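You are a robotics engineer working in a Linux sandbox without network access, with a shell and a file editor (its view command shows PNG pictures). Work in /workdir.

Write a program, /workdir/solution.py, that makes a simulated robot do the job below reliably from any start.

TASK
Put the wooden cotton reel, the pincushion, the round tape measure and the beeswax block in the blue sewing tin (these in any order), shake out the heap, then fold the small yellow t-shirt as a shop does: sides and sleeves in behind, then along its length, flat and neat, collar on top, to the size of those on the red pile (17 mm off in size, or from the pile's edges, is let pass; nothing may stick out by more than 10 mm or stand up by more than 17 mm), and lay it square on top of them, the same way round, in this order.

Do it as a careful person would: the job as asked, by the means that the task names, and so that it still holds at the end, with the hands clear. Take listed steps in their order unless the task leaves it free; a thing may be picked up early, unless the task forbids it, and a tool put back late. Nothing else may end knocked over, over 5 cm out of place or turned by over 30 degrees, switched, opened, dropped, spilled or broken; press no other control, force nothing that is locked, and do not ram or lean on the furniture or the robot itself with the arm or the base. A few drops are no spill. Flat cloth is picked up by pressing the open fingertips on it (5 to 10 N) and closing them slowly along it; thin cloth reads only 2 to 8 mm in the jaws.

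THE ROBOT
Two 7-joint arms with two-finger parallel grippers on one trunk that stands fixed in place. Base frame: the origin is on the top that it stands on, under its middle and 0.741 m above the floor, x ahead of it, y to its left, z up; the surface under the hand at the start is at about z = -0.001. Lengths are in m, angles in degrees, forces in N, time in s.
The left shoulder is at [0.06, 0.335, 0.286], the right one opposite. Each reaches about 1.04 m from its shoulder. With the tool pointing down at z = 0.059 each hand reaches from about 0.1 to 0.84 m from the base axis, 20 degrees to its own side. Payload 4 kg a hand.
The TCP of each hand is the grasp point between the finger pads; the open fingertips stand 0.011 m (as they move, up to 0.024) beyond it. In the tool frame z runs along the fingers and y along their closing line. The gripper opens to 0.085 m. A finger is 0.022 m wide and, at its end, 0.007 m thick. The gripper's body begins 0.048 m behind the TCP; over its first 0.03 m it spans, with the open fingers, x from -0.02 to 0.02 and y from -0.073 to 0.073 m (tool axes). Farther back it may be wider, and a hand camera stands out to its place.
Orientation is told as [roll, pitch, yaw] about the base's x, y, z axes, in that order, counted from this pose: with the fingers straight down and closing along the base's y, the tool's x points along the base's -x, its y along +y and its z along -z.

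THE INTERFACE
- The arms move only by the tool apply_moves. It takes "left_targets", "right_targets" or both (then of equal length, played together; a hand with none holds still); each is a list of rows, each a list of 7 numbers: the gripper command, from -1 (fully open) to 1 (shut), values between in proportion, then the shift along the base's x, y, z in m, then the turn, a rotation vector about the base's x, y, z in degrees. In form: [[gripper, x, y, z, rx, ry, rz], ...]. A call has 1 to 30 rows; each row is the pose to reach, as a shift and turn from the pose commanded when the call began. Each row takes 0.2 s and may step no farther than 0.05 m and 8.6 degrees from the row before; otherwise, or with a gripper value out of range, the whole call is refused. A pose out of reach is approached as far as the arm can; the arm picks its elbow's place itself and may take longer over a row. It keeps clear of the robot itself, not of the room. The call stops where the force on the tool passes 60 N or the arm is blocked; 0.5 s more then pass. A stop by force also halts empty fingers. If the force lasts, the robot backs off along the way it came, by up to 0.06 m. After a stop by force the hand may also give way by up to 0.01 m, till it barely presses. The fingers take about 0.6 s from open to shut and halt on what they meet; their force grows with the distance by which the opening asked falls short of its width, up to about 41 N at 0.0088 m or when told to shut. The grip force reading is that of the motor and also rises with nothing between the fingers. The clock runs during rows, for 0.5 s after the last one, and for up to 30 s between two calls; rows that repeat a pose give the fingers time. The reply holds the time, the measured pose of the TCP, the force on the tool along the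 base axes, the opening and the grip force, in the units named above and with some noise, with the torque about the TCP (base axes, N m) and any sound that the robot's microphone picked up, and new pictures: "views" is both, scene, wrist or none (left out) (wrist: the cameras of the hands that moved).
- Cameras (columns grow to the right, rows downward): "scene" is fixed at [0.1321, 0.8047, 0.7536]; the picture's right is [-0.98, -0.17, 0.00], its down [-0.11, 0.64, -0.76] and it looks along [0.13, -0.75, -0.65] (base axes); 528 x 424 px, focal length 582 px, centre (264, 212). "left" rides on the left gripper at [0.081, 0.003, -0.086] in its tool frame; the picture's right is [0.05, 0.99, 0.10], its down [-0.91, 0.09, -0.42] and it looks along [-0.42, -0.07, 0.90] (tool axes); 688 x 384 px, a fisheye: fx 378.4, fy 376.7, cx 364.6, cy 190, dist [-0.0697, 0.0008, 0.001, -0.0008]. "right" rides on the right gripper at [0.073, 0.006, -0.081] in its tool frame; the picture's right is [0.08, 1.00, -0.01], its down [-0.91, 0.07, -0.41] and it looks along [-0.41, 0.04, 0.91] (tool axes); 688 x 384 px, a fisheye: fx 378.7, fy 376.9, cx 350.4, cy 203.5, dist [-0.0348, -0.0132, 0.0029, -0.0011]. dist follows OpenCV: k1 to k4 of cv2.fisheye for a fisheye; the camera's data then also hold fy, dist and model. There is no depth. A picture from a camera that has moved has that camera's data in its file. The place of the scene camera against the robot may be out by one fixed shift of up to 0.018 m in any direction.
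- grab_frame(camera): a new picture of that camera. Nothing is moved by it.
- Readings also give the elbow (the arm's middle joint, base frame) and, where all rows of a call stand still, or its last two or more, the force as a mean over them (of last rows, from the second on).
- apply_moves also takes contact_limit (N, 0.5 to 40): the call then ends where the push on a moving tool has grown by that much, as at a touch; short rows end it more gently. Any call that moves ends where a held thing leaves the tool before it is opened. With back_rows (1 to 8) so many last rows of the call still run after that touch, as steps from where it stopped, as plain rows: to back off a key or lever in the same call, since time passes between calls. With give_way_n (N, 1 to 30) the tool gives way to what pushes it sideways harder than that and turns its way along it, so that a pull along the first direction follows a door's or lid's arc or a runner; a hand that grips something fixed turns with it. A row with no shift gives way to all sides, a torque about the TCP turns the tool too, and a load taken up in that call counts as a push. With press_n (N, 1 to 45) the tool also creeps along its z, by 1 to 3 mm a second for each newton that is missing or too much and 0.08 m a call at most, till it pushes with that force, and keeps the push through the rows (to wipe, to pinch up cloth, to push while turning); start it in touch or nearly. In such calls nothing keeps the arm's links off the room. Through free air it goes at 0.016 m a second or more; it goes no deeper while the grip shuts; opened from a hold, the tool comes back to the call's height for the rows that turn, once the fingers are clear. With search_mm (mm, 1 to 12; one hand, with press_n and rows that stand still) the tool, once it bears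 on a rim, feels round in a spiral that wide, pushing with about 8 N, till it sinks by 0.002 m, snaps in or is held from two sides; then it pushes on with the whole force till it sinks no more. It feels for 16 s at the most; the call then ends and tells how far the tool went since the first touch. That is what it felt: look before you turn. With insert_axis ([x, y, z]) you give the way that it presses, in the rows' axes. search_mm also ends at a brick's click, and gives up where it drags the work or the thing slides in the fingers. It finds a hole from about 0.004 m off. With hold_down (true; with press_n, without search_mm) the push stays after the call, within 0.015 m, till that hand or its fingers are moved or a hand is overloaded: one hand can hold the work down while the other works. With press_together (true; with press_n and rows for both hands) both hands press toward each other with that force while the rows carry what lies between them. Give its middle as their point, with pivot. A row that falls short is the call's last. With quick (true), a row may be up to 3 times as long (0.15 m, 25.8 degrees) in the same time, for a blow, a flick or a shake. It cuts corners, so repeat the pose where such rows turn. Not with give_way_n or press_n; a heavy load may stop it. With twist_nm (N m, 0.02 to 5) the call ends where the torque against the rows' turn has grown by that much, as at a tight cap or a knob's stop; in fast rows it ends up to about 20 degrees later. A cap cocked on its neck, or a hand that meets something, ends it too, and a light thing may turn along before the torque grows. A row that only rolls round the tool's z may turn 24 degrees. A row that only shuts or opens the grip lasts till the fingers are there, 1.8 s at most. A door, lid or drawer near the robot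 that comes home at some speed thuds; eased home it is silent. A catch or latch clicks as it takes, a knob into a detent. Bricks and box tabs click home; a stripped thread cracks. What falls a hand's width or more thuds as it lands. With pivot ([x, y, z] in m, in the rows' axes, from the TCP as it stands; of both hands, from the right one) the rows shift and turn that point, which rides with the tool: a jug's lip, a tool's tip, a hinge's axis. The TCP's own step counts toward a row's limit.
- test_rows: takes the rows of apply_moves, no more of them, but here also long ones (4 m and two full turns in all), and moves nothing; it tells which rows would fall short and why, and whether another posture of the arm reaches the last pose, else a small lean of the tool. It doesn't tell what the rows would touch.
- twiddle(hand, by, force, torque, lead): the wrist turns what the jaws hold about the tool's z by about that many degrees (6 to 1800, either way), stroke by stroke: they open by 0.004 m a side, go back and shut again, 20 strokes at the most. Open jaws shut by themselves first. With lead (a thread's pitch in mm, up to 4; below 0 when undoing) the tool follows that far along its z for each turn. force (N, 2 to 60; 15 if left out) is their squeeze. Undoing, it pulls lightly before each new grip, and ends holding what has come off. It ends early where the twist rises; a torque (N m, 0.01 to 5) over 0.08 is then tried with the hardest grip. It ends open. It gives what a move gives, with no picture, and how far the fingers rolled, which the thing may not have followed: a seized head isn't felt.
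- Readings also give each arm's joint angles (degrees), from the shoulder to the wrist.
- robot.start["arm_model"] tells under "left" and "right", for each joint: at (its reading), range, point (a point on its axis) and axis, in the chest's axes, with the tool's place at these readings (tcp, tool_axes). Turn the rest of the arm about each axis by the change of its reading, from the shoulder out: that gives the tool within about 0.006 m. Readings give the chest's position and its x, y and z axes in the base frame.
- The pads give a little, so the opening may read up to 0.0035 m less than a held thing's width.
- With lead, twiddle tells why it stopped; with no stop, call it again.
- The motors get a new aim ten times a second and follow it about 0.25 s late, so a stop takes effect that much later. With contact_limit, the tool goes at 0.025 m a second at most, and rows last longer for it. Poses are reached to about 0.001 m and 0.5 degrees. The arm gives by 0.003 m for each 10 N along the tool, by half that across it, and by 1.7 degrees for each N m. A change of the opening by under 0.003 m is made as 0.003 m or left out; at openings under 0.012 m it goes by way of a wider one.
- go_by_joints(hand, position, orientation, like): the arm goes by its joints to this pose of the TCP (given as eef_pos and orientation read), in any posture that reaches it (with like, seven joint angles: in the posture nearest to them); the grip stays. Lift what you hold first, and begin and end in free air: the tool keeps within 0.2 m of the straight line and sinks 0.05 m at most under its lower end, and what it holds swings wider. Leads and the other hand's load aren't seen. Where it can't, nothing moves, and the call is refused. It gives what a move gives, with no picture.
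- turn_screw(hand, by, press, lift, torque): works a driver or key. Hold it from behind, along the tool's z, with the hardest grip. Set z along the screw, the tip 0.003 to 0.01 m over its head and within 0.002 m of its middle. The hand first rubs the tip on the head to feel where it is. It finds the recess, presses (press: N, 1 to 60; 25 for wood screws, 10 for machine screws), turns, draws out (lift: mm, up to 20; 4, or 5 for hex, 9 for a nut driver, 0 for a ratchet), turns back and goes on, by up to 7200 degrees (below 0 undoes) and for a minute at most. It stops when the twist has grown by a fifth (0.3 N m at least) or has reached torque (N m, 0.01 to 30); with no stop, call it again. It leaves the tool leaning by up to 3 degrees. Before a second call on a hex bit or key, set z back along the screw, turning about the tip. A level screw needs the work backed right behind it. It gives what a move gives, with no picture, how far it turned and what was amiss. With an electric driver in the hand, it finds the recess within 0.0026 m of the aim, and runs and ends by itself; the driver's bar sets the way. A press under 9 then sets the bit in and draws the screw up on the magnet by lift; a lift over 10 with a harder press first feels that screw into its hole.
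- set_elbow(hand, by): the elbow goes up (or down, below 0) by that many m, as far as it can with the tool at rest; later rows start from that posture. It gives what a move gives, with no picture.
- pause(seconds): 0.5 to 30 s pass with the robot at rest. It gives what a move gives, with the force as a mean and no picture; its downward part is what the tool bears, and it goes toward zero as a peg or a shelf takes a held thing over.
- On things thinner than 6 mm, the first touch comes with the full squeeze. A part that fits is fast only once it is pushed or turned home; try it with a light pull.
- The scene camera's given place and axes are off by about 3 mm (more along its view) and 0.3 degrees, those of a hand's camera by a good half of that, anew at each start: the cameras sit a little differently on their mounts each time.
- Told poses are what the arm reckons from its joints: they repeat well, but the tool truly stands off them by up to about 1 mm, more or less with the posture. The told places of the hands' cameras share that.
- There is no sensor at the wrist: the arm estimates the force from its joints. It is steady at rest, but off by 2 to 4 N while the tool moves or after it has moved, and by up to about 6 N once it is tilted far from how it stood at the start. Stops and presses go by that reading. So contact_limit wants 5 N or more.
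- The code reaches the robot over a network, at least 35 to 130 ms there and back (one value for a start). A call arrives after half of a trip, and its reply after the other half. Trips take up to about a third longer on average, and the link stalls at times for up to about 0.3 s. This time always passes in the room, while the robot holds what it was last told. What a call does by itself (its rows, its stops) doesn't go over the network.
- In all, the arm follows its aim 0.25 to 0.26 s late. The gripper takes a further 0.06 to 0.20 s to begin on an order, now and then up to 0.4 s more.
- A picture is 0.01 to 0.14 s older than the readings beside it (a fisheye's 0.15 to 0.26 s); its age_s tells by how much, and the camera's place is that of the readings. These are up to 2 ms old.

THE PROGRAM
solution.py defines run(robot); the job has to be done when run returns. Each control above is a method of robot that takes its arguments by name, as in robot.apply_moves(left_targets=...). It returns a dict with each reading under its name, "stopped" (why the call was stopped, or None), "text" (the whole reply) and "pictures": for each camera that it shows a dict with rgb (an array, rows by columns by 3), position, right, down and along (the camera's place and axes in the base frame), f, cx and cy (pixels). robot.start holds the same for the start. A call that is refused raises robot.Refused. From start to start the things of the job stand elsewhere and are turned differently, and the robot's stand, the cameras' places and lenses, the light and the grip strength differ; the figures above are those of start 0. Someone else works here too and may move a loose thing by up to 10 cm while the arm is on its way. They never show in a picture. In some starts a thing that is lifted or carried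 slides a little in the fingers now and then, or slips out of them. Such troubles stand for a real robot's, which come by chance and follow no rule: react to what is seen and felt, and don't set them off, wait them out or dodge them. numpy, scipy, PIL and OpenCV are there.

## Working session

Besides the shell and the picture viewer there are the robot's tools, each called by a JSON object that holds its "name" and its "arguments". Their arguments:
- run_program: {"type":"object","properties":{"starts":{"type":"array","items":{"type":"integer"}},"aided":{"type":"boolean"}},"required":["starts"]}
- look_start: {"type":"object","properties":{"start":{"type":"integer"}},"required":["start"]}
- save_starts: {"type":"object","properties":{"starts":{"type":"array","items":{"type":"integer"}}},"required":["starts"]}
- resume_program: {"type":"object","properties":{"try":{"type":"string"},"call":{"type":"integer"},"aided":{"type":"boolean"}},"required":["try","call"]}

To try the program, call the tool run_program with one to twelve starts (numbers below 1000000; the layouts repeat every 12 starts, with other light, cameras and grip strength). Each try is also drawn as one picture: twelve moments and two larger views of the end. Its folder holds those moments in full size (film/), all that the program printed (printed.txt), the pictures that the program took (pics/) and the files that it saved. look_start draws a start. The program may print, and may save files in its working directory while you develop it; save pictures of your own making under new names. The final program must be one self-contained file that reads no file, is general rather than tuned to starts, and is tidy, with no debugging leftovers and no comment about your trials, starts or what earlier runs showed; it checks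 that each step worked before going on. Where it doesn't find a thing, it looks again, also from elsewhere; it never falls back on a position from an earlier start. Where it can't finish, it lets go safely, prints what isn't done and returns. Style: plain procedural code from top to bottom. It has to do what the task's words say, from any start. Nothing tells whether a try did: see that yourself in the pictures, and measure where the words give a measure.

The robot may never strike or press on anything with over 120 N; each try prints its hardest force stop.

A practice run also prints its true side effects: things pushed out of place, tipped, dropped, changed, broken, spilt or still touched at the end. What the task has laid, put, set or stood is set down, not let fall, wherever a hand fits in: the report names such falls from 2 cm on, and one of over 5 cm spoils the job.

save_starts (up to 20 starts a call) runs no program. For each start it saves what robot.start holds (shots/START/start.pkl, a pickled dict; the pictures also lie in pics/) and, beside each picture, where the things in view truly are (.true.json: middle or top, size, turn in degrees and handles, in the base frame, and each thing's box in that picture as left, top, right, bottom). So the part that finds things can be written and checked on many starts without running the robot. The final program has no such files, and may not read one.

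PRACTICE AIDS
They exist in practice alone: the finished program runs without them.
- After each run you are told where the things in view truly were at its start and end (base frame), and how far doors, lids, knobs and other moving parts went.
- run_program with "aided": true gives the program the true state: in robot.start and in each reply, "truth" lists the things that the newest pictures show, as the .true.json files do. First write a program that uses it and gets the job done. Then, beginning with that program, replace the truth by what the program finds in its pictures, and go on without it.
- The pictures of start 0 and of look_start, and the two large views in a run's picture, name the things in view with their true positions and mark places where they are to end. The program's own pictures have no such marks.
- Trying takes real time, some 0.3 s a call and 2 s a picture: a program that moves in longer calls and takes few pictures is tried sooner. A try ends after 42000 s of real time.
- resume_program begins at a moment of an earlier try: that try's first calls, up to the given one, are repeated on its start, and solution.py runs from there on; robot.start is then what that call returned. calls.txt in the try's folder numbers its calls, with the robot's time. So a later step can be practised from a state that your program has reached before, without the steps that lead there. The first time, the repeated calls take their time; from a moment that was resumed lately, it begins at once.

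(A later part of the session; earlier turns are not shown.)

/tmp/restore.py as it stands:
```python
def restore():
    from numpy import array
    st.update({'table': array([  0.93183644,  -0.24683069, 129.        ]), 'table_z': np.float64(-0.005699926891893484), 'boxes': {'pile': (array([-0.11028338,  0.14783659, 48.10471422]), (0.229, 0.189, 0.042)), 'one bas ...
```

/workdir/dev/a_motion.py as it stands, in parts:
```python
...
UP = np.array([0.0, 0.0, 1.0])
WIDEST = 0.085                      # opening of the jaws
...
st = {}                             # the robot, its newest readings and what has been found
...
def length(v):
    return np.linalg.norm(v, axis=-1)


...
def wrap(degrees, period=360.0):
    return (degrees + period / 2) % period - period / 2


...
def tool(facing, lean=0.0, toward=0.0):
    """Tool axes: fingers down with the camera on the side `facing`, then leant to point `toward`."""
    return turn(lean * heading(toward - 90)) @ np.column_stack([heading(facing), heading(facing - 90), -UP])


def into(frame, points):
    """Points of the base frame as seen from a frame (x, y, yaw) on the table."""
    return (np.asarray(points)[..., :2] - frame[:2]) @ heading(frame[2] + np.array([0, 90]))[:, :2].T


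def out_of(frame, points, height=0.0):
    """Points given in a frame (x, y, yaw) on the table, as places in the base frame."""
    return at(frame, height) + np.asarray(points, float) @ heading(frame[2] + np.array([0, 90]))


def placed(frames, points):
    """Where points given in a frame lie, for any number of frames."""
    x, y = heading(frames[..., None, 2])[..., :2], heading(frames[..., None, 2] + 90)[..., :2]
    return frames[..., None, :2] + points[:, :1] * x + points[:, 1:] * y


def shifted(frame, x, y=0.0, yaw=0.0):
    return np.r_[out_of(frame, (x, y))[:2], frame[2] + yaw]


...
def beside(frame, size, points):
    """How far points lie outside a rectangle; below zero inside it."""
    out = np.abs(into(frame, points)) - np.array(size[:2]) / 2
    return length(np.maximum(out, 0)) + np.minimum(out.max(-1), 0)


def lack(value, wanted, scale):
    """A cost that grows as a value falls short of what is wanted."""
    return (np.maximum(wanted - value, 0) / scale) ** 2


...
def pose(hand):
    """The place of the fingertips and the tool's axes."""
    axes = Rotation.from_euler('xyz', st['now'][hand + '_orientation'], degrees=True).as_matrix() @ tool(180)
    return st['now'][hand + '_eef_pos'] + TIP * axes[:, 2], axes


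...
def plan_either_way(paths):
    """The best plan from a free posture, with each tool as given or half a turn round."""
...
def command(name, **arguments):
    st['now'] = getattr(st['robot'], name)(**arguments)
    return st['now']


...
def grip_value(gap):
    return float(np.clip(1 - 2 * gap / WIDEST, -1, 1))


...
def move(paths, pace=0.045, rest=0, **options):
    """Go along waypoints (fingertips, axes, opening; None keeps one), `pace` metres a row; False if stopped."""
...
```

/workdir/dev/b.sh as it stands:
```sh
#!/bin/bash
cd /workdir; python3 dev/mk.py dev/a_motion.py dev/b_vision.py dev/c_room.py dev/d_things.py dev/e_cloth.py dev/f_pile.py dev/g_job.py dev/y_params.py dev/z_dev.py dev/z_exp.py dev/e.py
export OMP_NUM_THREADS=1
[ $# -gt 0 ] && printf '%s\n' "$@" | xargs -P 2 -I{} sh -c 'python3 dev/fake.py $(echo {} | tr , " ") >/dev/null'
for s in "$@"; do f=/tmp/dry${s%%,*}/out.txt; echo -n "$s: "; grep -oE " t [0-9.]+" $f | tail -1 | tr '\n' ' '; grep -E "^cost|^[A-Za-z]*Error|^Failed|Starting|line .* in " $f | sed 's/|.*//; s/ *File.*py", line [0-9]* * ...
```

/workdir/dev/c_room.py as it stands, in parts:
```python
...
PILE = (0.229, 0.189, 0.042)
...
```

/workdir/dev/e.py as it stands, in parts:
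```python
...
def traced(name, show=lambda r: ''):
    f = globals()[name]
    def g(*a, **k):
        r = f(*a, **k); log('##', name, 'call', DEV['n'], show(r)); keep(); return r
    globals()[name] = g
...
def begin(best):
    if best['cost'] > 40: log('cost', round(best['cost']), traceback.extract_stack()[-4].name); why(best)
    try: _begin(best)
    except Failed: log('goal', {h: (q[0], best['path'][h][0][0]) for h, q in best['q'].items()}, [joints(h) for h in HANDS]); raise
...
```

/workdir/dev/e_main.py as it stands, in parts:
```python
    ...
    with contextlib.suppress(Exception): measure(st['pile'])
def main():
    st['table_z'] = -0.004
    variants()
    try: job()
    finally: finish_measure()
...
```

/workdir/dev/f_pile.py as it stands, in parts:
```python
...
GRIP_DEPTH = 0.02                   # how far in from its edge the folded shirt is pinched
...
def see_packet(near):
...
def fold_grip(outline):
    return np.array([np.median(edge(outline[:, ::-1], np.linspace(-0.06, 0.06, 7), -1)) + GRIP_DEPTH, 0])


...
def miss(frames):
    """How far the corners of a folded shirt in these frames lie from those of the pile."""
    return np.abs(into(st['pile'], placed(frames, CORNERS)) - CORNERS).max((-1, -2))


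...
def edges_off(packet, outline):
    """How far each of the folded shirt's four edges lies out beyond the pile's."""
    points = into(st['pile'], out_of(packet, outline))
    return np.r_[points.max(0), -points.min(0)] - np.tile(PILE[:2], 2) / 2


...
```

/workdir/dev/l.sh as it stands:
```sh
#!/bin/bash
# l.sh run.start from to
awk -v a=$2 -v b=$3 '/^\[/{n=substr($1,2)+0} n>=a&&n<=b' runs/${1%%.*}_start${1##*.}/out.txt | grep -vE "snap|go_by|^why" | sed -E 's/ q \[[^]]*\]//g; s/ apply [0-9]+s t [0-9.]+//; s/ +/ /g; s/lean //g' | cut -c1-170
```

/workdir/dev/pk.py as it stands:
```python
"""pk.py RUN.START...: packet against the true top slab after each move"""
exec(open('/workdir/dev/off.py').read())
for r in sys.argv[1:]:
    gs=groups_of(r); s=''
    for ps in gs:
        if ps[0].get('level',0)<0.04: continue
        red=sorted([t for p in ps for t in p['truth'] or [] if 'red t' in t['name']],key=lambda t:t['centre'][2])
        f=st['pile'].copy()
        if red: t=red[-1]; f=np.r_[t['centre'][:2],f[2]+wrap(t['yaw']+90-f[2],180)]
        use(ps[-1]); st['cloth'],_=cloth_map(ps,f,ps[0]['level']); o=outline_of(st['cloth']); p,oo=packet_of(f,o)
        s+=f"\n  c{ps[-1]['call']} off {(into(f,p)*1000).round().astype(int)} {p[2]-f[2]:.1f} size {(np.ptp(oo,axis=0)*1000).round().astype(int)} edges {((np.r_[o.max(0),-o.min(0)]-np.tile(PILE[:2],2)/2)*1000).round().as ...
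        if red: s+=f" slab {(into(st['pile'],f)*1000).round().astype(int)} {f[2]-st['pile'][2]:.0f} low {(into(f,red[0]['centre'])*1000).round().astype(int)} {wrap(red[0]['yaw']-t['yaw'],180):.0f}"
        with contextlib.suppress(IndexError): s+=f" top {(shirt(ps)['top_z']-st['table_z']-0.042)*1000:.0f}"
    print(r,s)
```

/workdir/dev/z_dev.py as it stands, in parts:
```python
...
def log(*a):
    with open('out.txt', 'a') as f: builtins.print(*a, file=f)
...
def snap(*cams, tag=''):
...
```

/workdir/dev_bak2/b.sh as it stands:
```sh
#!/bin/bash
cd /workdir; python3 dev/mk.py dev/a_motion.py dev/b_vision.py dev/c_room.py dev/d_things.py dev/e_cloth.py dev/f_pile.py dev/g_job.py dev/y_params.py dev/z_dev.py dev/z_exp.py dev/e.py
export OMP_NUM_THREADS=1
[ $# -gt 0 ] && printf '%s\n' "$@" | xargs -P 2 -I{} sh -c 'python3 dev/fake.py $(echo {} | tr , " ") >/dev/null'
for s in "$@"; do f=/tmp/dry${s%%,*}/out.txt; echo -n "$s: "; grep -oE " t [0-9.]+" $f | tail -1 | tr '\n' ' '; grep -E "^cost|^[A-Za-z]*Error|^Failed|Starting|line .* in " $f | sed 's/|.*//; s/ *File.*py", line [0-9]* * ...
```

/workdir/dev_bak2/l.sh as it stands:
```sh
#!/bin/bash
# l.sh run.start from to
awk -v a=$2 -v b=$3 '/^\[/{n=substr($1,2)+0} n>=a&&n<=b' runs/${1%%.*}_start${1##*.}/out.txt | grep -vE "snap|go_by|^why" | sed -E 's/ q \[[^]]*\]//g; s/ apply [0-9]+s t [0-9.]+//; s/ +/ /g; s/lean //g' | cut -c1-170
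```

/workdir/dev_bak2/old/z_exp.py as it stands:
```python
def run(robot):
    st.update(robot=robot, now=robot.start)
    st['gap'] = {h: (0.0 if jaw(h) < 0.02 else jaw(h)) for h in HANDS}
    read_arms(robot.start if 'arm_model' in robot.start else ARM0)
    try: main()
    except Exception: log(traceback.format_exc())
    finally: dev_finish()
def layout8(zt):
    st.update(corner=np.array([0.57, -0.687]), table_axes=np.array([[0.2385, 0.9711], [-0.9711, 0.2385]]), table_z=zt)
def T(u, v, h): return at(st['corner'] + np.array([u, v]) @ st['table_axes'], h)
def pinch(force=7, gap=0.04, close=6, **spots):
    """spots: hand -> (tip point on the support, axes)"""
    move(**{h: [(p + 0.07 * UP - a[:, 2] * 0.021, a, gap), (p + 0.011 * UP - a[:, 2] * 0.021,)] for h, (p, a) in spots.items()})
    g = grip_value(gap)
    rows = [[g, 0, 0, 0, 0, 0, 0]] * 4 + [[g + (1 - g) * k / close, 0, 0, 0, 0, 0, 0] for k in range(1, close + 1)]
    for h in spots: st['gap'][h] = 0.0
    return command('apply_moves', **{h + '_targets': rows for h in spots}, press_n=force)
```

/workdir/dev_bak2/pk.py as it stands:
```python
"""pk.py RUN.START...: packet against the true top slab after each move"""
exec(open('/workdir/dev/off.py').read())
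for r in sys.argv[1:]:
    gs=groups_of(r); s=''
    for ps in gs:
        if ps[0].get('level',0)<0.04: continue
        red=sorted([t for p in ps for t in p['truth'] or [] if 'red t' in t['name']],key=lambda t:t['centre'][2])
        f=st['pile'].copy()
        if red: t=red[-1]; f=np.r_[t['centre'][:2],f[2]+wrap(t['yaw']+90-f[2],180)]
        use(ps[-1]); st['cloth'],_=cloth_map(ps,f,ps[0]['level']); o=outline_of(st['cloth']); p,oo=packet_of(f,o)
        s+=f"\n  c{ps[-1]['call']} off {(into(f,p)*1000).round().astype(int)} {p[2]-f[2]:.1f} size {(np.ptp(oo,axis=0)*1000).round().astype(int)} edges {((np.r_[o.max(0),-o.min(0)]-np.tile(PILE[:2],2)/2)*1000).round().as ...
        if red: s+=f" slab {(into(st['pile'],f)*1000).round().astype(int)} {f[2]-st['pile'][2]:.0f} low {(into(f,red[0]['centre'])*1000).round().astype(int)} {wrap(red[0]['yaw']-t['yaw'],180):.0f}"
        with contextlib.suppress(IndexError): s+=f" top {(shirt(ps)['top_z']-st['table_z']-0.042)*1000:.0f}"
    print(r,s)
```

```bash
cd /workdir && (cat /tmp/restore.py /tmp/x.py; echo "PACKET = (-0.044, 0.179, -10.3)") > dev/e.py && n=$(grep "^\[177\]" runs/032_start7/out.txt | sed 's/.*snap#\([0-9]*\).*/\1/') && dev/b.sh 7,032_start7,$n; head -20 /tmp/dry7/out.txt | cut -c1-160
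```

```text
7,032_start7,33:  t 356.1 
## variant {'wide': {'left': 0.12, 'right': 0.1}, 'high': 0.15, 'more': (0.003, 0.005), 'ys': (-0.068, 0.068), 'deep': 0.04, 'tries': 2, 'stretch': 0.007, 'over
[1] go_by 0s t 4.0 +4.0 | l [0.316 0.358 0.311] lean 7 gap 0.085 F [0.0, 0.0, 0.0] q [-15, -2, -15, 104, 5, 83, 151]
[2] go_by 0s t 8.0 +4.0 | l [0.236 0.478 0.294] lean 0 gap 0.085 F [0.0, 0.0, 0.0] q [-40, -10, 0, 114, 0, 77, 150]
[3] go_by 0s t 12.0 +4.0 | r [0.322 0.285 0.144] lean 0 gap 0.085 F [0.0, 0.0, 0.0] q [67, 58, 0, 38, 0, 84, 113]
[4] apply 0s t 13.3 +1.3 | r [0.322 0.285 0.01 ] lean 0 gap 0.02 F [0.0, 0.0, 0.0] q [67, 64, 0, 49, 0, 67, 113]
[5] apply 0s t 16.4 +3.1 | r [0.322 0.285 0.01 ] lean 0 gap 0.02 F [0.0, 0.0, 0.0] q [67, 64, 0, 49, 0, 67, 113]
[6] apply 0s t 17.7 +1.3 | r [0.322 0.284 0.144] lean 0 gap 0.02 F [0.0, 0.0, 0.0] q [67, 58, 0, 38, 0, 84, 113]
## survey call 6 (array([  0.934,  -0.249, 129.   ]), -0.006)
[7] go_by 0s t 21.7 +4.0 | r [0.316 0.097 0.306] lean 7 gap 0.02 F [0.0, 0.0, 0.0] q [64, 25, 0, 71, 7, 83, 6]
[8] snap#0 right  top 0.105 open 0.21 own [[0.237, -0.208, -0.004], [0.174, -0.169, -0.004], [0.196, -0.05, -0.005], [0.167, -0.257, -0.005]] neck [0.117, -0.09
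## see_things call 8 []
## fill_tin call 8 
[9] go_by 0s t 25.7 +4.0 | r [-0.009  0.133  0.333] lean 17 gap 0.02 F [0.0, 0.0, 0.0] q [85, 23, -2, 70, -16, 90, 29]
[10] go_by 0s t 29.7 +4.0 | r [-0.031  0.161  0.354] lean 16 gap 0.02 F [0.0, 0.0, 0.0] q [90, 22, 0, 69, -16, 86, 37]
[11] snap#1 right  top 0.105 open 0.21 own [[0.237, -0.208, -0.004], [0.174, -0.169, -0.004], [0.196, -0.05, -0.005], [0.167, -0.257, -0.005]] neck [0.117, -0.0
[12] go_by 0s t 33.7 +4.0 | r [ 0.034 -0.112  0.348] lean 22 gap 0.02 F [0.0, 0.0, 0.0] q [108, -31, 14, 118, -2, 72, 34]
[13] go_by 0s t 37.7 +4.0 | r [-0.319 -0.256  0.339] lean 14 gap 0.02 F [0.0, 0.0, 0.0] q [155, 23, -21, 71, 5, 102, 37]
[14] go_by 0s t 41.7 +4.0 | r [-0.222  0.084  0.314] lean 20 gap 0.02 F [0.0, 0.0, 0.0] q [136, 33, 0, 60, 18, 97, 27]
[15] snap#2 right  top 0.105 open 0.21 own [[0.237, -0.208, -0.004], [0.174, -0.169, -0.004], [0.196, -0.05, -0.005], [0.167, -0.257, -0.005]] neck [0.117, -0.0
## see_pile call 15 [-0.117  0.147 48.164]Traceback (most recent call last):
  File "/workdir/dev/fake.py", line 5, in <module>
    exec(compile(open('/workdir/solution.py').read(),'/workdir/solution.py','exec'),G)
    ~~~~^^^^^^^^^^^^^^^^^^^^^^^^^^^^^^^^^^^^^^^^^^^^^^^^^^^^^^^^^^^^^^^^^^^^^^^^^^^^^^
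  File "/workdir/solution.py", line 1663, in <module>
    traced('see_packet', lambda r: (r[0], r[1].min(0), r[1].max(0), round(miss(r[0]), 3), edges_off(*r))); traced('see_cloth')
    ^^^^^^
NameError: name 'traced' is not defined. Did you mean: 'placed'?
```

```bash
cd /workdir && python3 - <<'E'
s=open('dev/e_main.py').read(); i=s.index('def main():')
open('dev/z_exp.py','a').write(s[:i]); open('dev/e_main.py','w').write(s[i:])
E
dev/b.sh 7,032_start7,33; head -14 /tmp/dry7/out.txt | cut -c1-160
```

```text
7,032_start7,33:  t 514.8 cost 22.534149352656378; run; main; g; see_packet; g; see_cloth;Failed: the yellow shirt is not to be seen;

[1] snap#0 left  top 0.07 open 0.28 own [[0.009, 0.196, 0.038], [-0.012, 0.143, 0.045], [-0.032, 0.101, 0.05], [-0.038, 0.277, 0.027]] neck [0.06, 0.167, -0.004
[2] snap#1 right  top 0.07 open 0.28 own [[0.009, 0.196, 0.038], [-0.012, 0.143, 0.045], [-0.032, 0.101, 0.05], [-0.038, 0.277, 0.027]] neck [0.06, 0.167, -0.00
cost 22.534149352656378
[3] go_by 0s t 492.8 +4.0 cpu 2.5 | l [0.237 0.344 0.287] lean 0 gap 0.025 F [0.1, -0.9, -0.3] q [-5, -18, 0, 120, 0, 78, 9]
[4] go_by 0s t 496.8 +4.0 | r [ 0.143 -0.173  0.287] lean 0 gap 0.0254 F [-1.3, 0.6, 1.1] q [62, -18, 0, 120, 0, 78, 95]
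[5] go_by 0s t 500.8 +4.0 | l [-0.003  0.176  0.165] lean 15 gap 0.025 F [0.1, -0.9, -0.3] q [122, 2, 1, 132, 6, 60, 40]
[6] go_by 0s t 504.8 +4.0 | l [-0.064  0.183  0.13 ] lean 16 gap 0.025 F [0.1, -0.9, -0.3] q [139, 11, 0, 131, 7, 53, 46]
[7] apply 0s t 506.5 +1.7 | l [-0.064  0.183  0.043] lean 16 gap 0.085 F [0.1, -0.9, -0.3] q [149, 24, 1, 141, 22, 28, 21]
[8] apply 0s t 508.8 +2.3 | l [-0.064  0.183  0.043] lean 16 gap 0.085 F [0.1, -0.9, -0.3] q [149, 24, 1, 141, 22, 28, 21]
[9] snap#2 left  top 0.07 open 0.28 own [[0.009, 0.196, 0.038], [-0.012, 0.143, 0.045], [-0.032, 0.101, 0.05], [-0.038, 0.277, 0.027]] neck [0.06, 0.167, -0.004
[10] apply 0s t 513.5 +4.7 | l [-0.126  0.139  0.043] lean 16 gap 0.085 F [0.1, -0.9, -0.3] q [138, 31, 6, 122, -5, 43, 4]
[11] snap#3 left  top 0.07 open 0.28 own [[0.009, 0.196, 0.038], [-0.012, 0.143, 0.045], [-0.032, 0.101, 0.05], [-0.038, 0.277, 0.027]] neck [0.06, 0.167, -0.00
[12] apply 0s t 514.8 +1.3 | l [-0.124  0.133  0.132] lean 8 gap 0.03 F [0.1, -0.9, -0.3] q [139, 14, 7, 123, -2, 51, 2]
[13] snap#4 left  top 0.07 open 0.28 own [[0.009, 0.196, 0.038], [-0.012, 0.143, 0.045], [-0.032, 0.101, 0.05], [-0.038, 0.277, 0.027]] neck [0.06, 0.167, -0.00
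```

{"name": "resume_program", "arguments": {"try": "032_start7", "call": 177, "aided": true}}

```text
start 7: the program ran to its end; ended at 562 s after 38 calls; force stops 0; side effects: none; picture: runs/034_start7/film.png
truly, at the start (base frame, m): wooden cotton reel middle [0.332, 0.143, 0.026], turned 35.0 degrees; blue sewing tin inside top [0.395, 0.043, 0.009], turned 142.0 degrees; pincushion middle [0.247, 0.173, 0.025], turned 81.0 degrees; round tape measure middle [0.21, 0.102, 0.014], turned 67.0 degrees; beeswax block middle [0.285, 0.079, 0.015], turned -70.0 degrees; small yellow t-shirt middle [0.171, -0.161, 0.026], its own corners (two of the hem, then the upper outer ends) [[0.237, -0.208, -0.004], [0.174, -0.169, -0.004], [0.196, -0.05, -0.005], [0.167, -0.257, -0.005]], the middle of its top edge [0.117, -0.091, 0.0], 21% lying open; blue sewing tin middle [0.395, 0.043, 0.023], turned 142.0 degrees; dark willow basket middle [0.517, -0.305, 0.032], turned 36.0 degrees; mending board middle [0.33, 0.077, 0.0], turned -33.0 degrees
truly, at the end (base frame, m): wooden cotton reel middle [0.285, 0.419, 0.019], turned -21.0 degrees; blue sewing tin inside top [0.243, 0.384, -0.002], turned 84.0 degrees; pincushion middle [0.217, 0.422, 0.018], turned 23.0 degrees; round tape measure middle [0.211, 0.36, 0.007], turned 9.0 degrees; beeswax block middle [0.279, 0.355, 0.008], turned -96.0 degrees; small yellow t-shirt middle [-0.115, 0.144, 0.05], its own corners (two of the hem, then the upper outer ends) [[-0.076, 0.207, 0.043], [-0.042, 0.155, 0.045], [-0.032, 0.107, 0.05], [-0.181, 0.194, 0.056]], the middle of its top edge [-0.063, 0.247, 0.038], 26% lying open; folded red t-shirt middle [-0.111, 0.149, 0.026], turned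 -41.0 degrees; folded red t-shirt middle [-0.108, 0.154, 0.004], turned -43.0 degrees; blue shorts middle [-0.23, 0.429, 0.046], its own corners (two of the hem, then the upper outer ends) [[-0.21, 0.488, 0.016], [-0.305, 0.43, 0.016], [-0.33, 0.446, 0.04], [-0.223, 0.53, 0.019]], the middle of its top edge [-0.313, 0.406, 0.06], 19% lying open; wicker basket middle [-0.238, 0.424, 0.032], turned 21.0 degrees; mending board middle [0.33, 0.077, 0.0], turned -33.0 degrees
```

```bash
cd /workdir; dev/l.sh 034.7 1 40 | cut -c1-200; python3 dev/sc.py 0.18 2 c4 032.7:7 034.7
```

```text
cost 22.534149352656378
[7] +1.7 | l [-0.064 0.183 0.044] 16 gap 0.085 F [0.3, 1.6, 1.2]
[8] +2.1 | l [-0.062 0.182 0.037] 16 gap 0.085 F [-1.2, 1.9, 2.8]
[10] +4.7 | l [-0.119 0.142 0.03 ] 16 gap 0.0877 F [4.8, 4.6, 11.6]
[12] +1.1 | l [-0.126 0.13 0.128] 8 gap 0.0339 F [-0.3, 0.7, -2.4]
 !! stopped in row 3 (left hand): the held thing left the tool; the commanded pose is now the measured one
## see_cloth call 16 
## overlap 0.82
## see_packet call 16 (array([-0.093, 0.168, 19.388]), array([-0.118, -0.099]), array([0.113, 0.096]), np.float64(0.086), array([ 0.02 , 0.029, -0.014, 0.023]))
cost 9.144804560840207
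[18] +1.4 | l [-0.112 0.161 0.042] 8 gap 0.085 F [0.1, 1.3, 0.5]
[19] +2.1 | l [-0.112 0.162 0.034] 8 gap 0.085 F [-0.1, -0.6, 5.9]
[21] +2.7 | l [-0.122 0.137 0.032] 8 gap 0.0866 F [3.0, 5.7, 6.4]
[23] +1.2 | l [-0.124 0.131 0.127] 8 gap 0.03 F [0.1, 0.4, -1.8]
 !! stopped in row 3 (left hand): the held thing left the tool; the commanded pose is now the measured one
## see_cloth call 27 
## overlap 0.84
## see_packet call 27 (array([-0.104, 0.163, 36.042]), array([-0.118, -0.104]), array([0.114, 0.104]), np.float64(0.038), array([ 0.011, 0.011, -0.009, 0.008]))
cost 8.283960372665806
[29] +1.6 | l [-0.119 0.151 0.042] 8 gap 0.085 F [0.6, -0.8, 0.3]
[30] +2.1 | l [-0.12 0.152 0.033] 8 gap 0.0854 F [-0.3, -0.9, 6.6]
[32] +1.7 | l [-0.122 0.137 0.032] 8 gap 0.0866 F [0.3, 7.0, 10.1]
[34] +1.4 | l [-0.124 0.131 0.121] 8 gap 0.03 F [0.0, 0.2, -1.3]
 !! stopped in row 3 (left hand): the held thing left the tool; the commanded pose is now the measured one
## see_cloth call 38 
## overlap 0.84
## see_packet call 38 (array([-0.107, 0.158, 41.434]), array([-0.119, -0.103]), array([0.115, 0.105]), np.float64(0.022), array([ 0.01 , 0.009, -0.007, 0.006]))
real total 1376
```

View /workdir/pics/a.png

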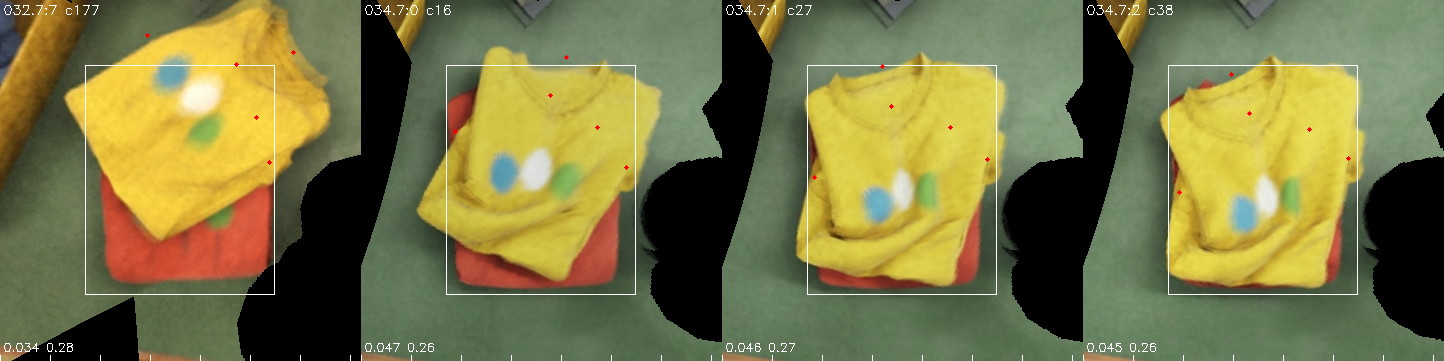

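```bash
cd /workdir && cat > /tmp/x.py <<'E'
def slide(packet, goal, spot, closing=90, push=8, gap=WIDEST):
    start, end = (out_of(f, spot, PILE[2] + 0.002) for f in (packet, goal)); goal = np.r_[goal[:2], packet[2] + wrap(goal[2] - packet[2])]
    swing = goal[2] - packet[2]; old, st['gap']['left'] = st['gap']['left'], gap; a = packet[2] + 90 + closing
    best = plan_either_way({'left': [(start + 0.09 * UP, tool(a), 35), (start + 0.04 * UP, tool(a), -25), (start, tool(a), -25), (end, tool(a + swing), -25), (end + 0.09 * UP, tool(a + swing), 35)]}); log('cost', best['cost'])
    st['gap']['left'] = old
    path = best['path']['left']
    begin(best); move({'left': [(*path[0], gap), path[1], path[2]]})
    n = min(int(max(length(end - start) / 0.005, abs(swing) / 3, 4)), 22)
    frames = np.linspace(packet, goal, n + 1)[[0] * 5 + list(range(1, n + 1)) + [n] * 2]
    command('apply_moves', left_targets=[[grip_value(gap), *(out_of(f, spot) - out_of(packet, spot)), 0, 0, f[2] - packet[2]] for f in frames], press_n=push)
    log('## lag', into(goal, pose('left')[0]) - spot)
    snap('left')
    move({'left': [(pose('left')[0] + 0.03 * UP,), path[-1]]})
def main():
    restore(); packet = np.array(PACKET); fold = -0.123
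    for k in range(3):
        swing = wrap(st['pile'][2] - packet[2])
        slide(packet, st['pile'], (fold + 0.03, np.clip(swing / 600, -0.025, 0.025)))
        packet, o = see_packet(st['pile'].copy()); fold = fold_grip(o)[0] - GRIP_DEPTH
traced('see_packet', lambda r: (r[0], r[1].min(0), r[1].max(0), round(miss(r[0]), 3), edges_off(*r))); traced('see_cloth')
def expect(true, trouble):
    if not true: log('## not:', trouble)
E
(cat /tmp/restore.py /tmp/x.py; echo "PACKET = (-0.044, 0.179, -10.3)") > dev/e.py; dev/b.sh 7,032_start7,33; grep apply /tmp/dry7/out.txt | cut -c1-160
```

```text
7,032_start7,33:  t 514.3 cost 15.547249483819973; run; main; g; see_packet; g; see_cloth;Failed: the yellow shirt is not to be seen;

[7] apply 0s t 506.3 +1.5 | l [-0.131  0.22   0.041] lean 16 gap 0.085 F [0.1, -0.9, -0.3] q [162, 27, 1, 134, 13, 34, 17]
[8] apply 0s t 512.8 +6.5 | l [-0.193  0.101  0.041] lean 16 gap 0.085 F [0.1, -0.9, -0.3] q [143, 37, 10, 109, -9, 51, 4]
[10] apply 0s t 514.3 +1.5 | l [-0.191  0.095  0.128] lean 0 gap 0.085 F [0.1, -0.9, -0.3] q [147, 17, 12, 119, -5, 44, 1]
```

{"name": "resume_program", "arguments": {"try": "032_start7", "call": 177, "aided": true}}

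```text
start 7: the program ran to its end; ended at 561 s after 32 calls; force stops 0; side effects: none; picture: runs/035_start7/film.png
truly, at the start (base frame, m): wooden cotton reel middle [0.332, 0.143, 0.026], turned 35.0 degrees; blue sewing tin inside top [0.395, 0.043, 0.009], turned 142.0 degrees; pincushion middle [0.247, 0.173, 0.025], turned 81.0 degrees; round tape measure middle [0.21, 0.102, 0.014], turned 67.0 degrees; beeswax block middle [0.285, 0.079, 0.015], turned -70.0 degrees; small yellow t-shirt middle [0.171, -0.161, 0.026], its own corners (two of the hem, then the upper outer ends) [[0.237, -0.208, -0.004], [0.174, -0.169, -0.004], [0.196, -0.05, -0.005], [0.167, -0.257, -0.005]], the middle of its top edge [0.117, -0.091, 0.0], 21% lying open; blue sewing tin middle [0.395, 0.043, 0.023], turned 142.0 degrees; dark willow basket middle [0.517, -0.305, 0.032], turned 36.0 degrees; mending board middle [0.33, 0.077, 0.0], turned -33.0 degrees
truly, at the end (base frame, m): wooden cotton reel middle [0.285, 0.419, 0.019], turned -21.0 degrees; blue sewing tin inside top [0.243, 0.384, -0.002], turned 84.0 degrees; pincushion middle [0.217, 0.422, 0.018], turned 23.0 degrees; round tape measure middle [0.211, 0.36, 0.007], turned 9.0 degrees; beeswax block middle [0.279, 0.355, 0.008], turned -96.0 degrees; small yellow t-shirt middle [-0.116, 0.143, 0.047], its own corners (two of the hem, then the upper outer ends) [[-0.085, 0.21, 0.043], [-0.043, 0.148, 0.044], [-0.03, 0.1, 0.05], [-0.184, 0.214, 0.041]], the middle of its top edge [-0.053, 0.236, 0.013], 28% lying open; folded red t-shirt middle [-0.113, 0.121, 0.026], turned -24.0 degrees; folded red t-shirt middle [-0.106, 0.119, 0.004], turned -27.0 degrees; blue shorts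 middle [-0.23, 0.429, 0.046], its own corners (two of the hem, then the upper outer ends) [[-0.21, 0.488, 0.016], [-0.305, 0.43, 0.016], [-0.33, 0.446, 0.04], [-0.223, 0.53, 0.019]], the middle of its top edge [-0.313, 0.406, 0.06], 19% lying open; wicker basket middle [-0.238, 0.424, 0.032], turned 21.0 degrees; mending board middle [0.33, 0.077, 0.0], turned -33.0 degrees
```

```bash
cd /workdir; dev/l.sh 035.7 1 40 | cut -c1-200; python3 dev/sc.py 0.18 2 c4 032.7:7 035.7
```

```text
cost 15.547249483819973
[7] +1.4 | l [-0.132 0.221 0.042] 16 gap 0.085 F [0.0, 0.9, 1.0]
[8] +6.3 | l [-0.188 0.104 0.024] 16 gap 0.0842 F [0.0, 8.9, 11.6]
## lag [0.009 0.003]
[10] +1.7 | l [-0.191 0.092 0.125] 1 gap 0.085 F [1.3, -0.5, -2.7]
## see_cloth call 14 
## overlap 0.85
## see_packet call 14 (array([-0.105, 0.156, 32.561]), array([-0.117, -0.104]), array([0.114, 0.1 ]), np.float64(0.039), array([ 0.006, 0.009, -0.004, 0.013]))
cost 8.050240056880735
[16] +1.4 | l [-0.189 0.133 0.038] 0 gap 0.085 F [-0.2, -0.1, 0.4]
[17] +3.1 | l [-0.185 0.104 0.026] 0 gap 0.0854 F [-0.5, 4.7, 6.9]
## lag [0.001 0.001]
[19] +1.3 | l [-0.184 0.101 0.126] 0 gap 0.085 F [-0.1, 0.3, -1.9]
## see_cloth call 23 
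## overlap 0.85
## see_packet call 23 (array([-0.108, 0.15 , 40.806]), array([-0.121, -0.105]), array([0.115, 0.101]), np.float64(0.016), array([ 0.002, 0.005, -0. , 0.014]))
cost 8.048473153440371
[25] +1.4 | l [-0.18 0.103 0.039] 0 gap 0.085 F [-1.1, 0.8, 0.8]
[26] +2.7 | l [-0.177 0.093 0.029] 0 gap 0.087 F [0.7, 3.6, 8.7]
## lag [-0. 0.001]
[28] +1.2 | l [-0.176 0.091 0.118] 0 gap 0.085 F [-0.2, 0.6, -1.6]
 !! stopped in row 3 (left hand): the held thing left the tool; the commanded pose is now the measured one
## see_cloth call 32 
## overlap 0.85
## see_packet call 32 (array([-0.11 , 0.149, 44.767]), array([-0.123, -0.106]), array([0.116, 0.1 ]), np.float64(0.007), array([0.002, 0.005, 0.006, 0.012]))
real total 259
```

View /workdir/pics/a.png

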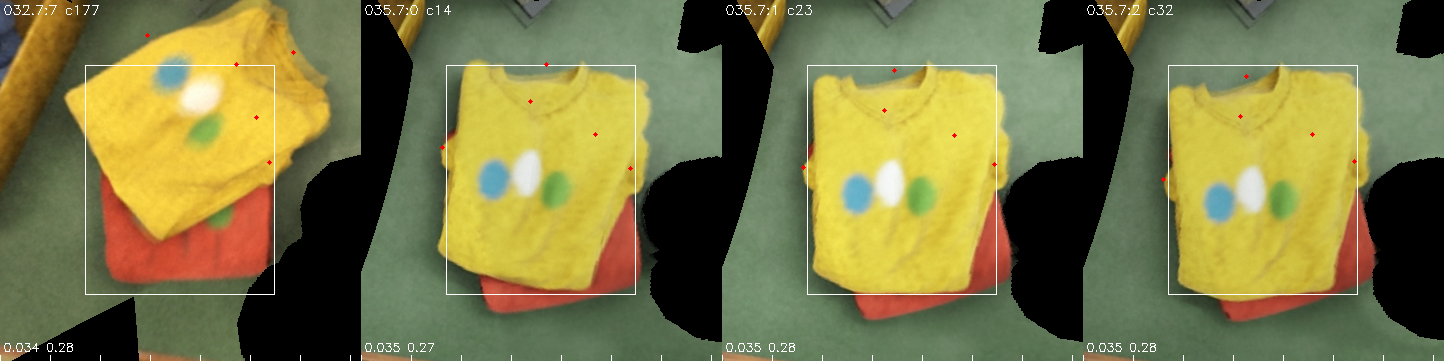

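```bash
cd /workdir && python3 - <<'E'
s=open('/tmp/x.py').read()
s=s.replace("        slide(packet, st['pile'], (fold + 0.03, np.clip(swing / 600, -0.025, 0.025)))","""        frames = np.linspace(packet, np.r_[st['pile'][:2], packet[2] + swing], 6)
        out = lambda y: beside(shifted(st['pile'], -0.008), (0.196, 0.178), placed(frames, np.array([(fold + 0.035, y - 0.046), (fold + 0.035, y + 0.046)]))).max()
        y = min(np.linspace(-0.035, 0.035, 15), key=lambda y: lack(-out(y), 0.015, 0.002) + abs(y - np.clip(swing / 600, -0.025, 0.025)) * 50); log('## y', y, out(y))
        slide(packet, st['pile'], (fold + 0.035, y), push=6)""")
open('/tmp/x.py','w').write(s)
E
(cat /tmp/restore.py /tmp/x.py; echo "PACKET = (-0.044, 0.179, -10.3)") > dev/e.py; dev/b.sh 7,032_start7,33; grep -E "apply|##" /tmp/dry7/out.txt | cut -c1-160
```

```text
7,032_start7,33:  t 514.3 cost 15.105418535751088; run; main; g; see_packet; g; see_cloth;Failed: the yellow shirt is not to be seen;

## y 0.0 -0.01622048809479719
[7] apply 0s t 506.3 +1.5 | l [-0.131  0.195  0.041] lean 16 gap 0.085 F [0.1, -0.9, -0.3] q [158, 28, 1, 132, 15, 34, 21]
[8] apply 0s t 512.8 +6.5 | l [-0.171  0.088  0.041] lean 16 gap 0.085 F [0.1, -0.9, -0.3] q [140, 37, 10, 110, -8, 50, 7]
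## lag [0.003 0.006]
[10] apply 0s t 514.3 +1.5 | l [-0.169  0.082  0.128] lean 0 gap 0.085 F [0.1, -0.9, -0.3] q [142, 17, 12, 120, -5, 44, 5]
    r = f(*a, **k); log('##', name, 'call', DEV['n'], show(r)); keep(); return r
    r = f(*a, **k); log('##', name, 'call', DEV['n'], show(r)); keep(); return r
```

{"name": "resume_program", "arguments": {"try": "032_start7", "call": 177, "aided": true}}

```text
start 7: the program ran to its end; ended at 561 s after 33 calls; force stops 0; side effects: none; picture: runs/036_start7/film.png
truly, at the start (base frame, m): wooden cotton reel middle [0.332, 0.143, 0.026], turned 35.0 degrees; blue sewing tin inside top [0.395, 0.043, 0.009], turned 142.0 degrees; pincushion middle [0.247, 0.173, 0.025], turned 81.0 degrees; round tape measure middle [0.21, 0.102, 0.014], turned 67.0 degrees; beeswax block middle [0.285, 0.079, 0.015], turned -70.0 degrees; small yellow t-shirt middle [0.171, -0.161, 0.026], its own corners (two of the hem, then the upper outer ends) [[0.237, -0.208, -0.004], [0.174, -0.169, -0.004], [0.196, -0.05, -0.005], [0.167, -0.257, -0.005]], the middle of its top edge [0.117, -0.091, 0.0], 21% lying open; blue sewing tin middle [0.395, 0.043, 0.023], turned 142.0 degrees; dark willow basket middle [0.517, -0.305, 0.032], turned 36.0 degrees; mending board middle [0.33, 0.077, 0.0], turned -33.0 degrees
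truly, at the end (base frame, m): wooden cotton reel middle [0.285, 0.419, 0.019], turned -21.0 degrees; blue sewing tin inside top [0.243, 0.384, -0.002], turned 84.0 degrees; pincushion middle [0.217, 0.422, 0.018], turned 23.0 degrees; round tape measure middle [0.211, 0.36, 0.007], turned 9.0 degrees; beeswax block middle [0.279, 0.355, 0.008], turned -96.0 degrees; small yellow t-shirt middle [-0.113, 0.143, 0.048], its own corners (two of the hem, then the upper outer ends) [[-0.084, 0.206, 0.042], [-0.045, 0.15, 0.045], [-0.031, 0.103, 0.051], [-0.181, 0.215, 0.051]], the middle of its top edge [-0.041, 0.242, 0.025], 29% lying open; folded red t-shirt middle [-0.113, 0.143, 0.026], turned -35.0 degrees; folded red t-shirt middle [-0.11, 0.147, 0.004], turned -37.0 degrees; blue shorts middle [-0.23, 0.429, 0.046], its own corners (two of the hem, then the upper outer ends) [[-0.21, 0.488, 0.016], [-0.305, 0.43, 0.016], [-0.33, 0.446, 0.04], [-0.223, 0.53, 0.019]], the middle of its top edge [-0.313, 0.406, 0.06], 19% lying open; wicker basket middle [-0.238, 0.424, 0.032], turned 21.0 degrees; mending board middle [0.33, 0.077, 0.0], turned -33.0 degrees
```

```bash
cd /workdir; dev/l.sh 036.7 1 40 | cut -c1-200; python3 dev/pk.py 036.7; python3 dev/sc.py 0.18 2 c4 032.7:7 036.7
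```

```text
## y 0.0 -0.01622048809479719
cost 15.105418535751088
[8] +1.3 | l [-0.13 0.195 0.041] 16 gap 0.085 F [-0.5, 0.9, 0.8]
[9] +6.4 | l [-0.166 0.091 0.028] 16 gap 0.0862 F [0.1, 6.9, 8.5]
## lag [0.008 0.004]
[11] +1.6 | l [-0.169 0.08 0.126] 0 gap 0.085 F [1.7, -0.1, -2.2]
## see_cloth call 15 
## overlap 0.88
## see_packet call 15 (array([-0.102, 0.159, 32.285]), array([-0.125, -0.104]), array([0.119, 0.099]), np.float64(0.045), array([ 0.02 , 0.012, -0.006, 0.018]))
## y 0.0049999999999999975 -0.015824872094661005
cost 8.051025251009719
[17] +1.4 | l [-0.175 0.119 0.039] 0 gap 0.085 F [1.1, 0.5, 0.9]
[18] +3.2 | l [-0.17 0.091 0.03 ] 0 gap 0.0862 F [-0.4, 5.0, 7.0]
## lag [0.002 0.002]
[20] +1.2 | l [-0.17 0.086 0.127] 1 gap 0.085 F [0.0, 0.3, -1.2]
## see_cloth call 24 
## overlap 0.88
## see_packet call 24 (array([-0.106, 0.153, 42.186]), array([-0.125, -0.104]), array([0.12 , 0.098]), np.float64(0.017), array([ 0.009, 0.004, -0. , 0.012]))
## y 0.009999999999999995 -0.021534531117150132
cost 8.049443821762726
[26] +1.3 | l [-0.176 0.104 0.038] 0 gap 0.085 F [1.2, -0.5, -0.2]
[27] +2.8 | l [-0.174 0.094 0.03 ] 1 gap 0.0866 F [2.5, 3.4, 7.2]
## lag [0.002 0.002]
[29] +1.1 | l [-0.175 0.09 0.119] 0 gap 0.085 F [-0.1, 0.6, -0.7]
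 !! stopped in row 3 (left hand): the held thing left the tool; the commanded pose is now the measured one
## see_cloth call 33 
## overlap 0.88
## see_packet call 33 (array([-0.108, 0.152, 44.68 ]), array([-0.126, -0.103]), array([0.121, 0.099]), np.float64(0.01), array([0.009, 0.004, 0.004, 0.008]))
real total 269
036.7 
  c15 off [13  0] -16.3 size [243 203] edges [18 11 -5 20] slab [1 2] 1 low [5 0] -2 top 38
  c24 off [11  1] -13.0 size [246 203] edges [ 9 10 -5 20] slab [-5 -1] 7 low [5 0] -2 top 37
  c33 off [10  2] -10.7 size [248 203] edges [11  8 -5 18] slab [-5 -1] 7 low [5 0] -2 top 37
```

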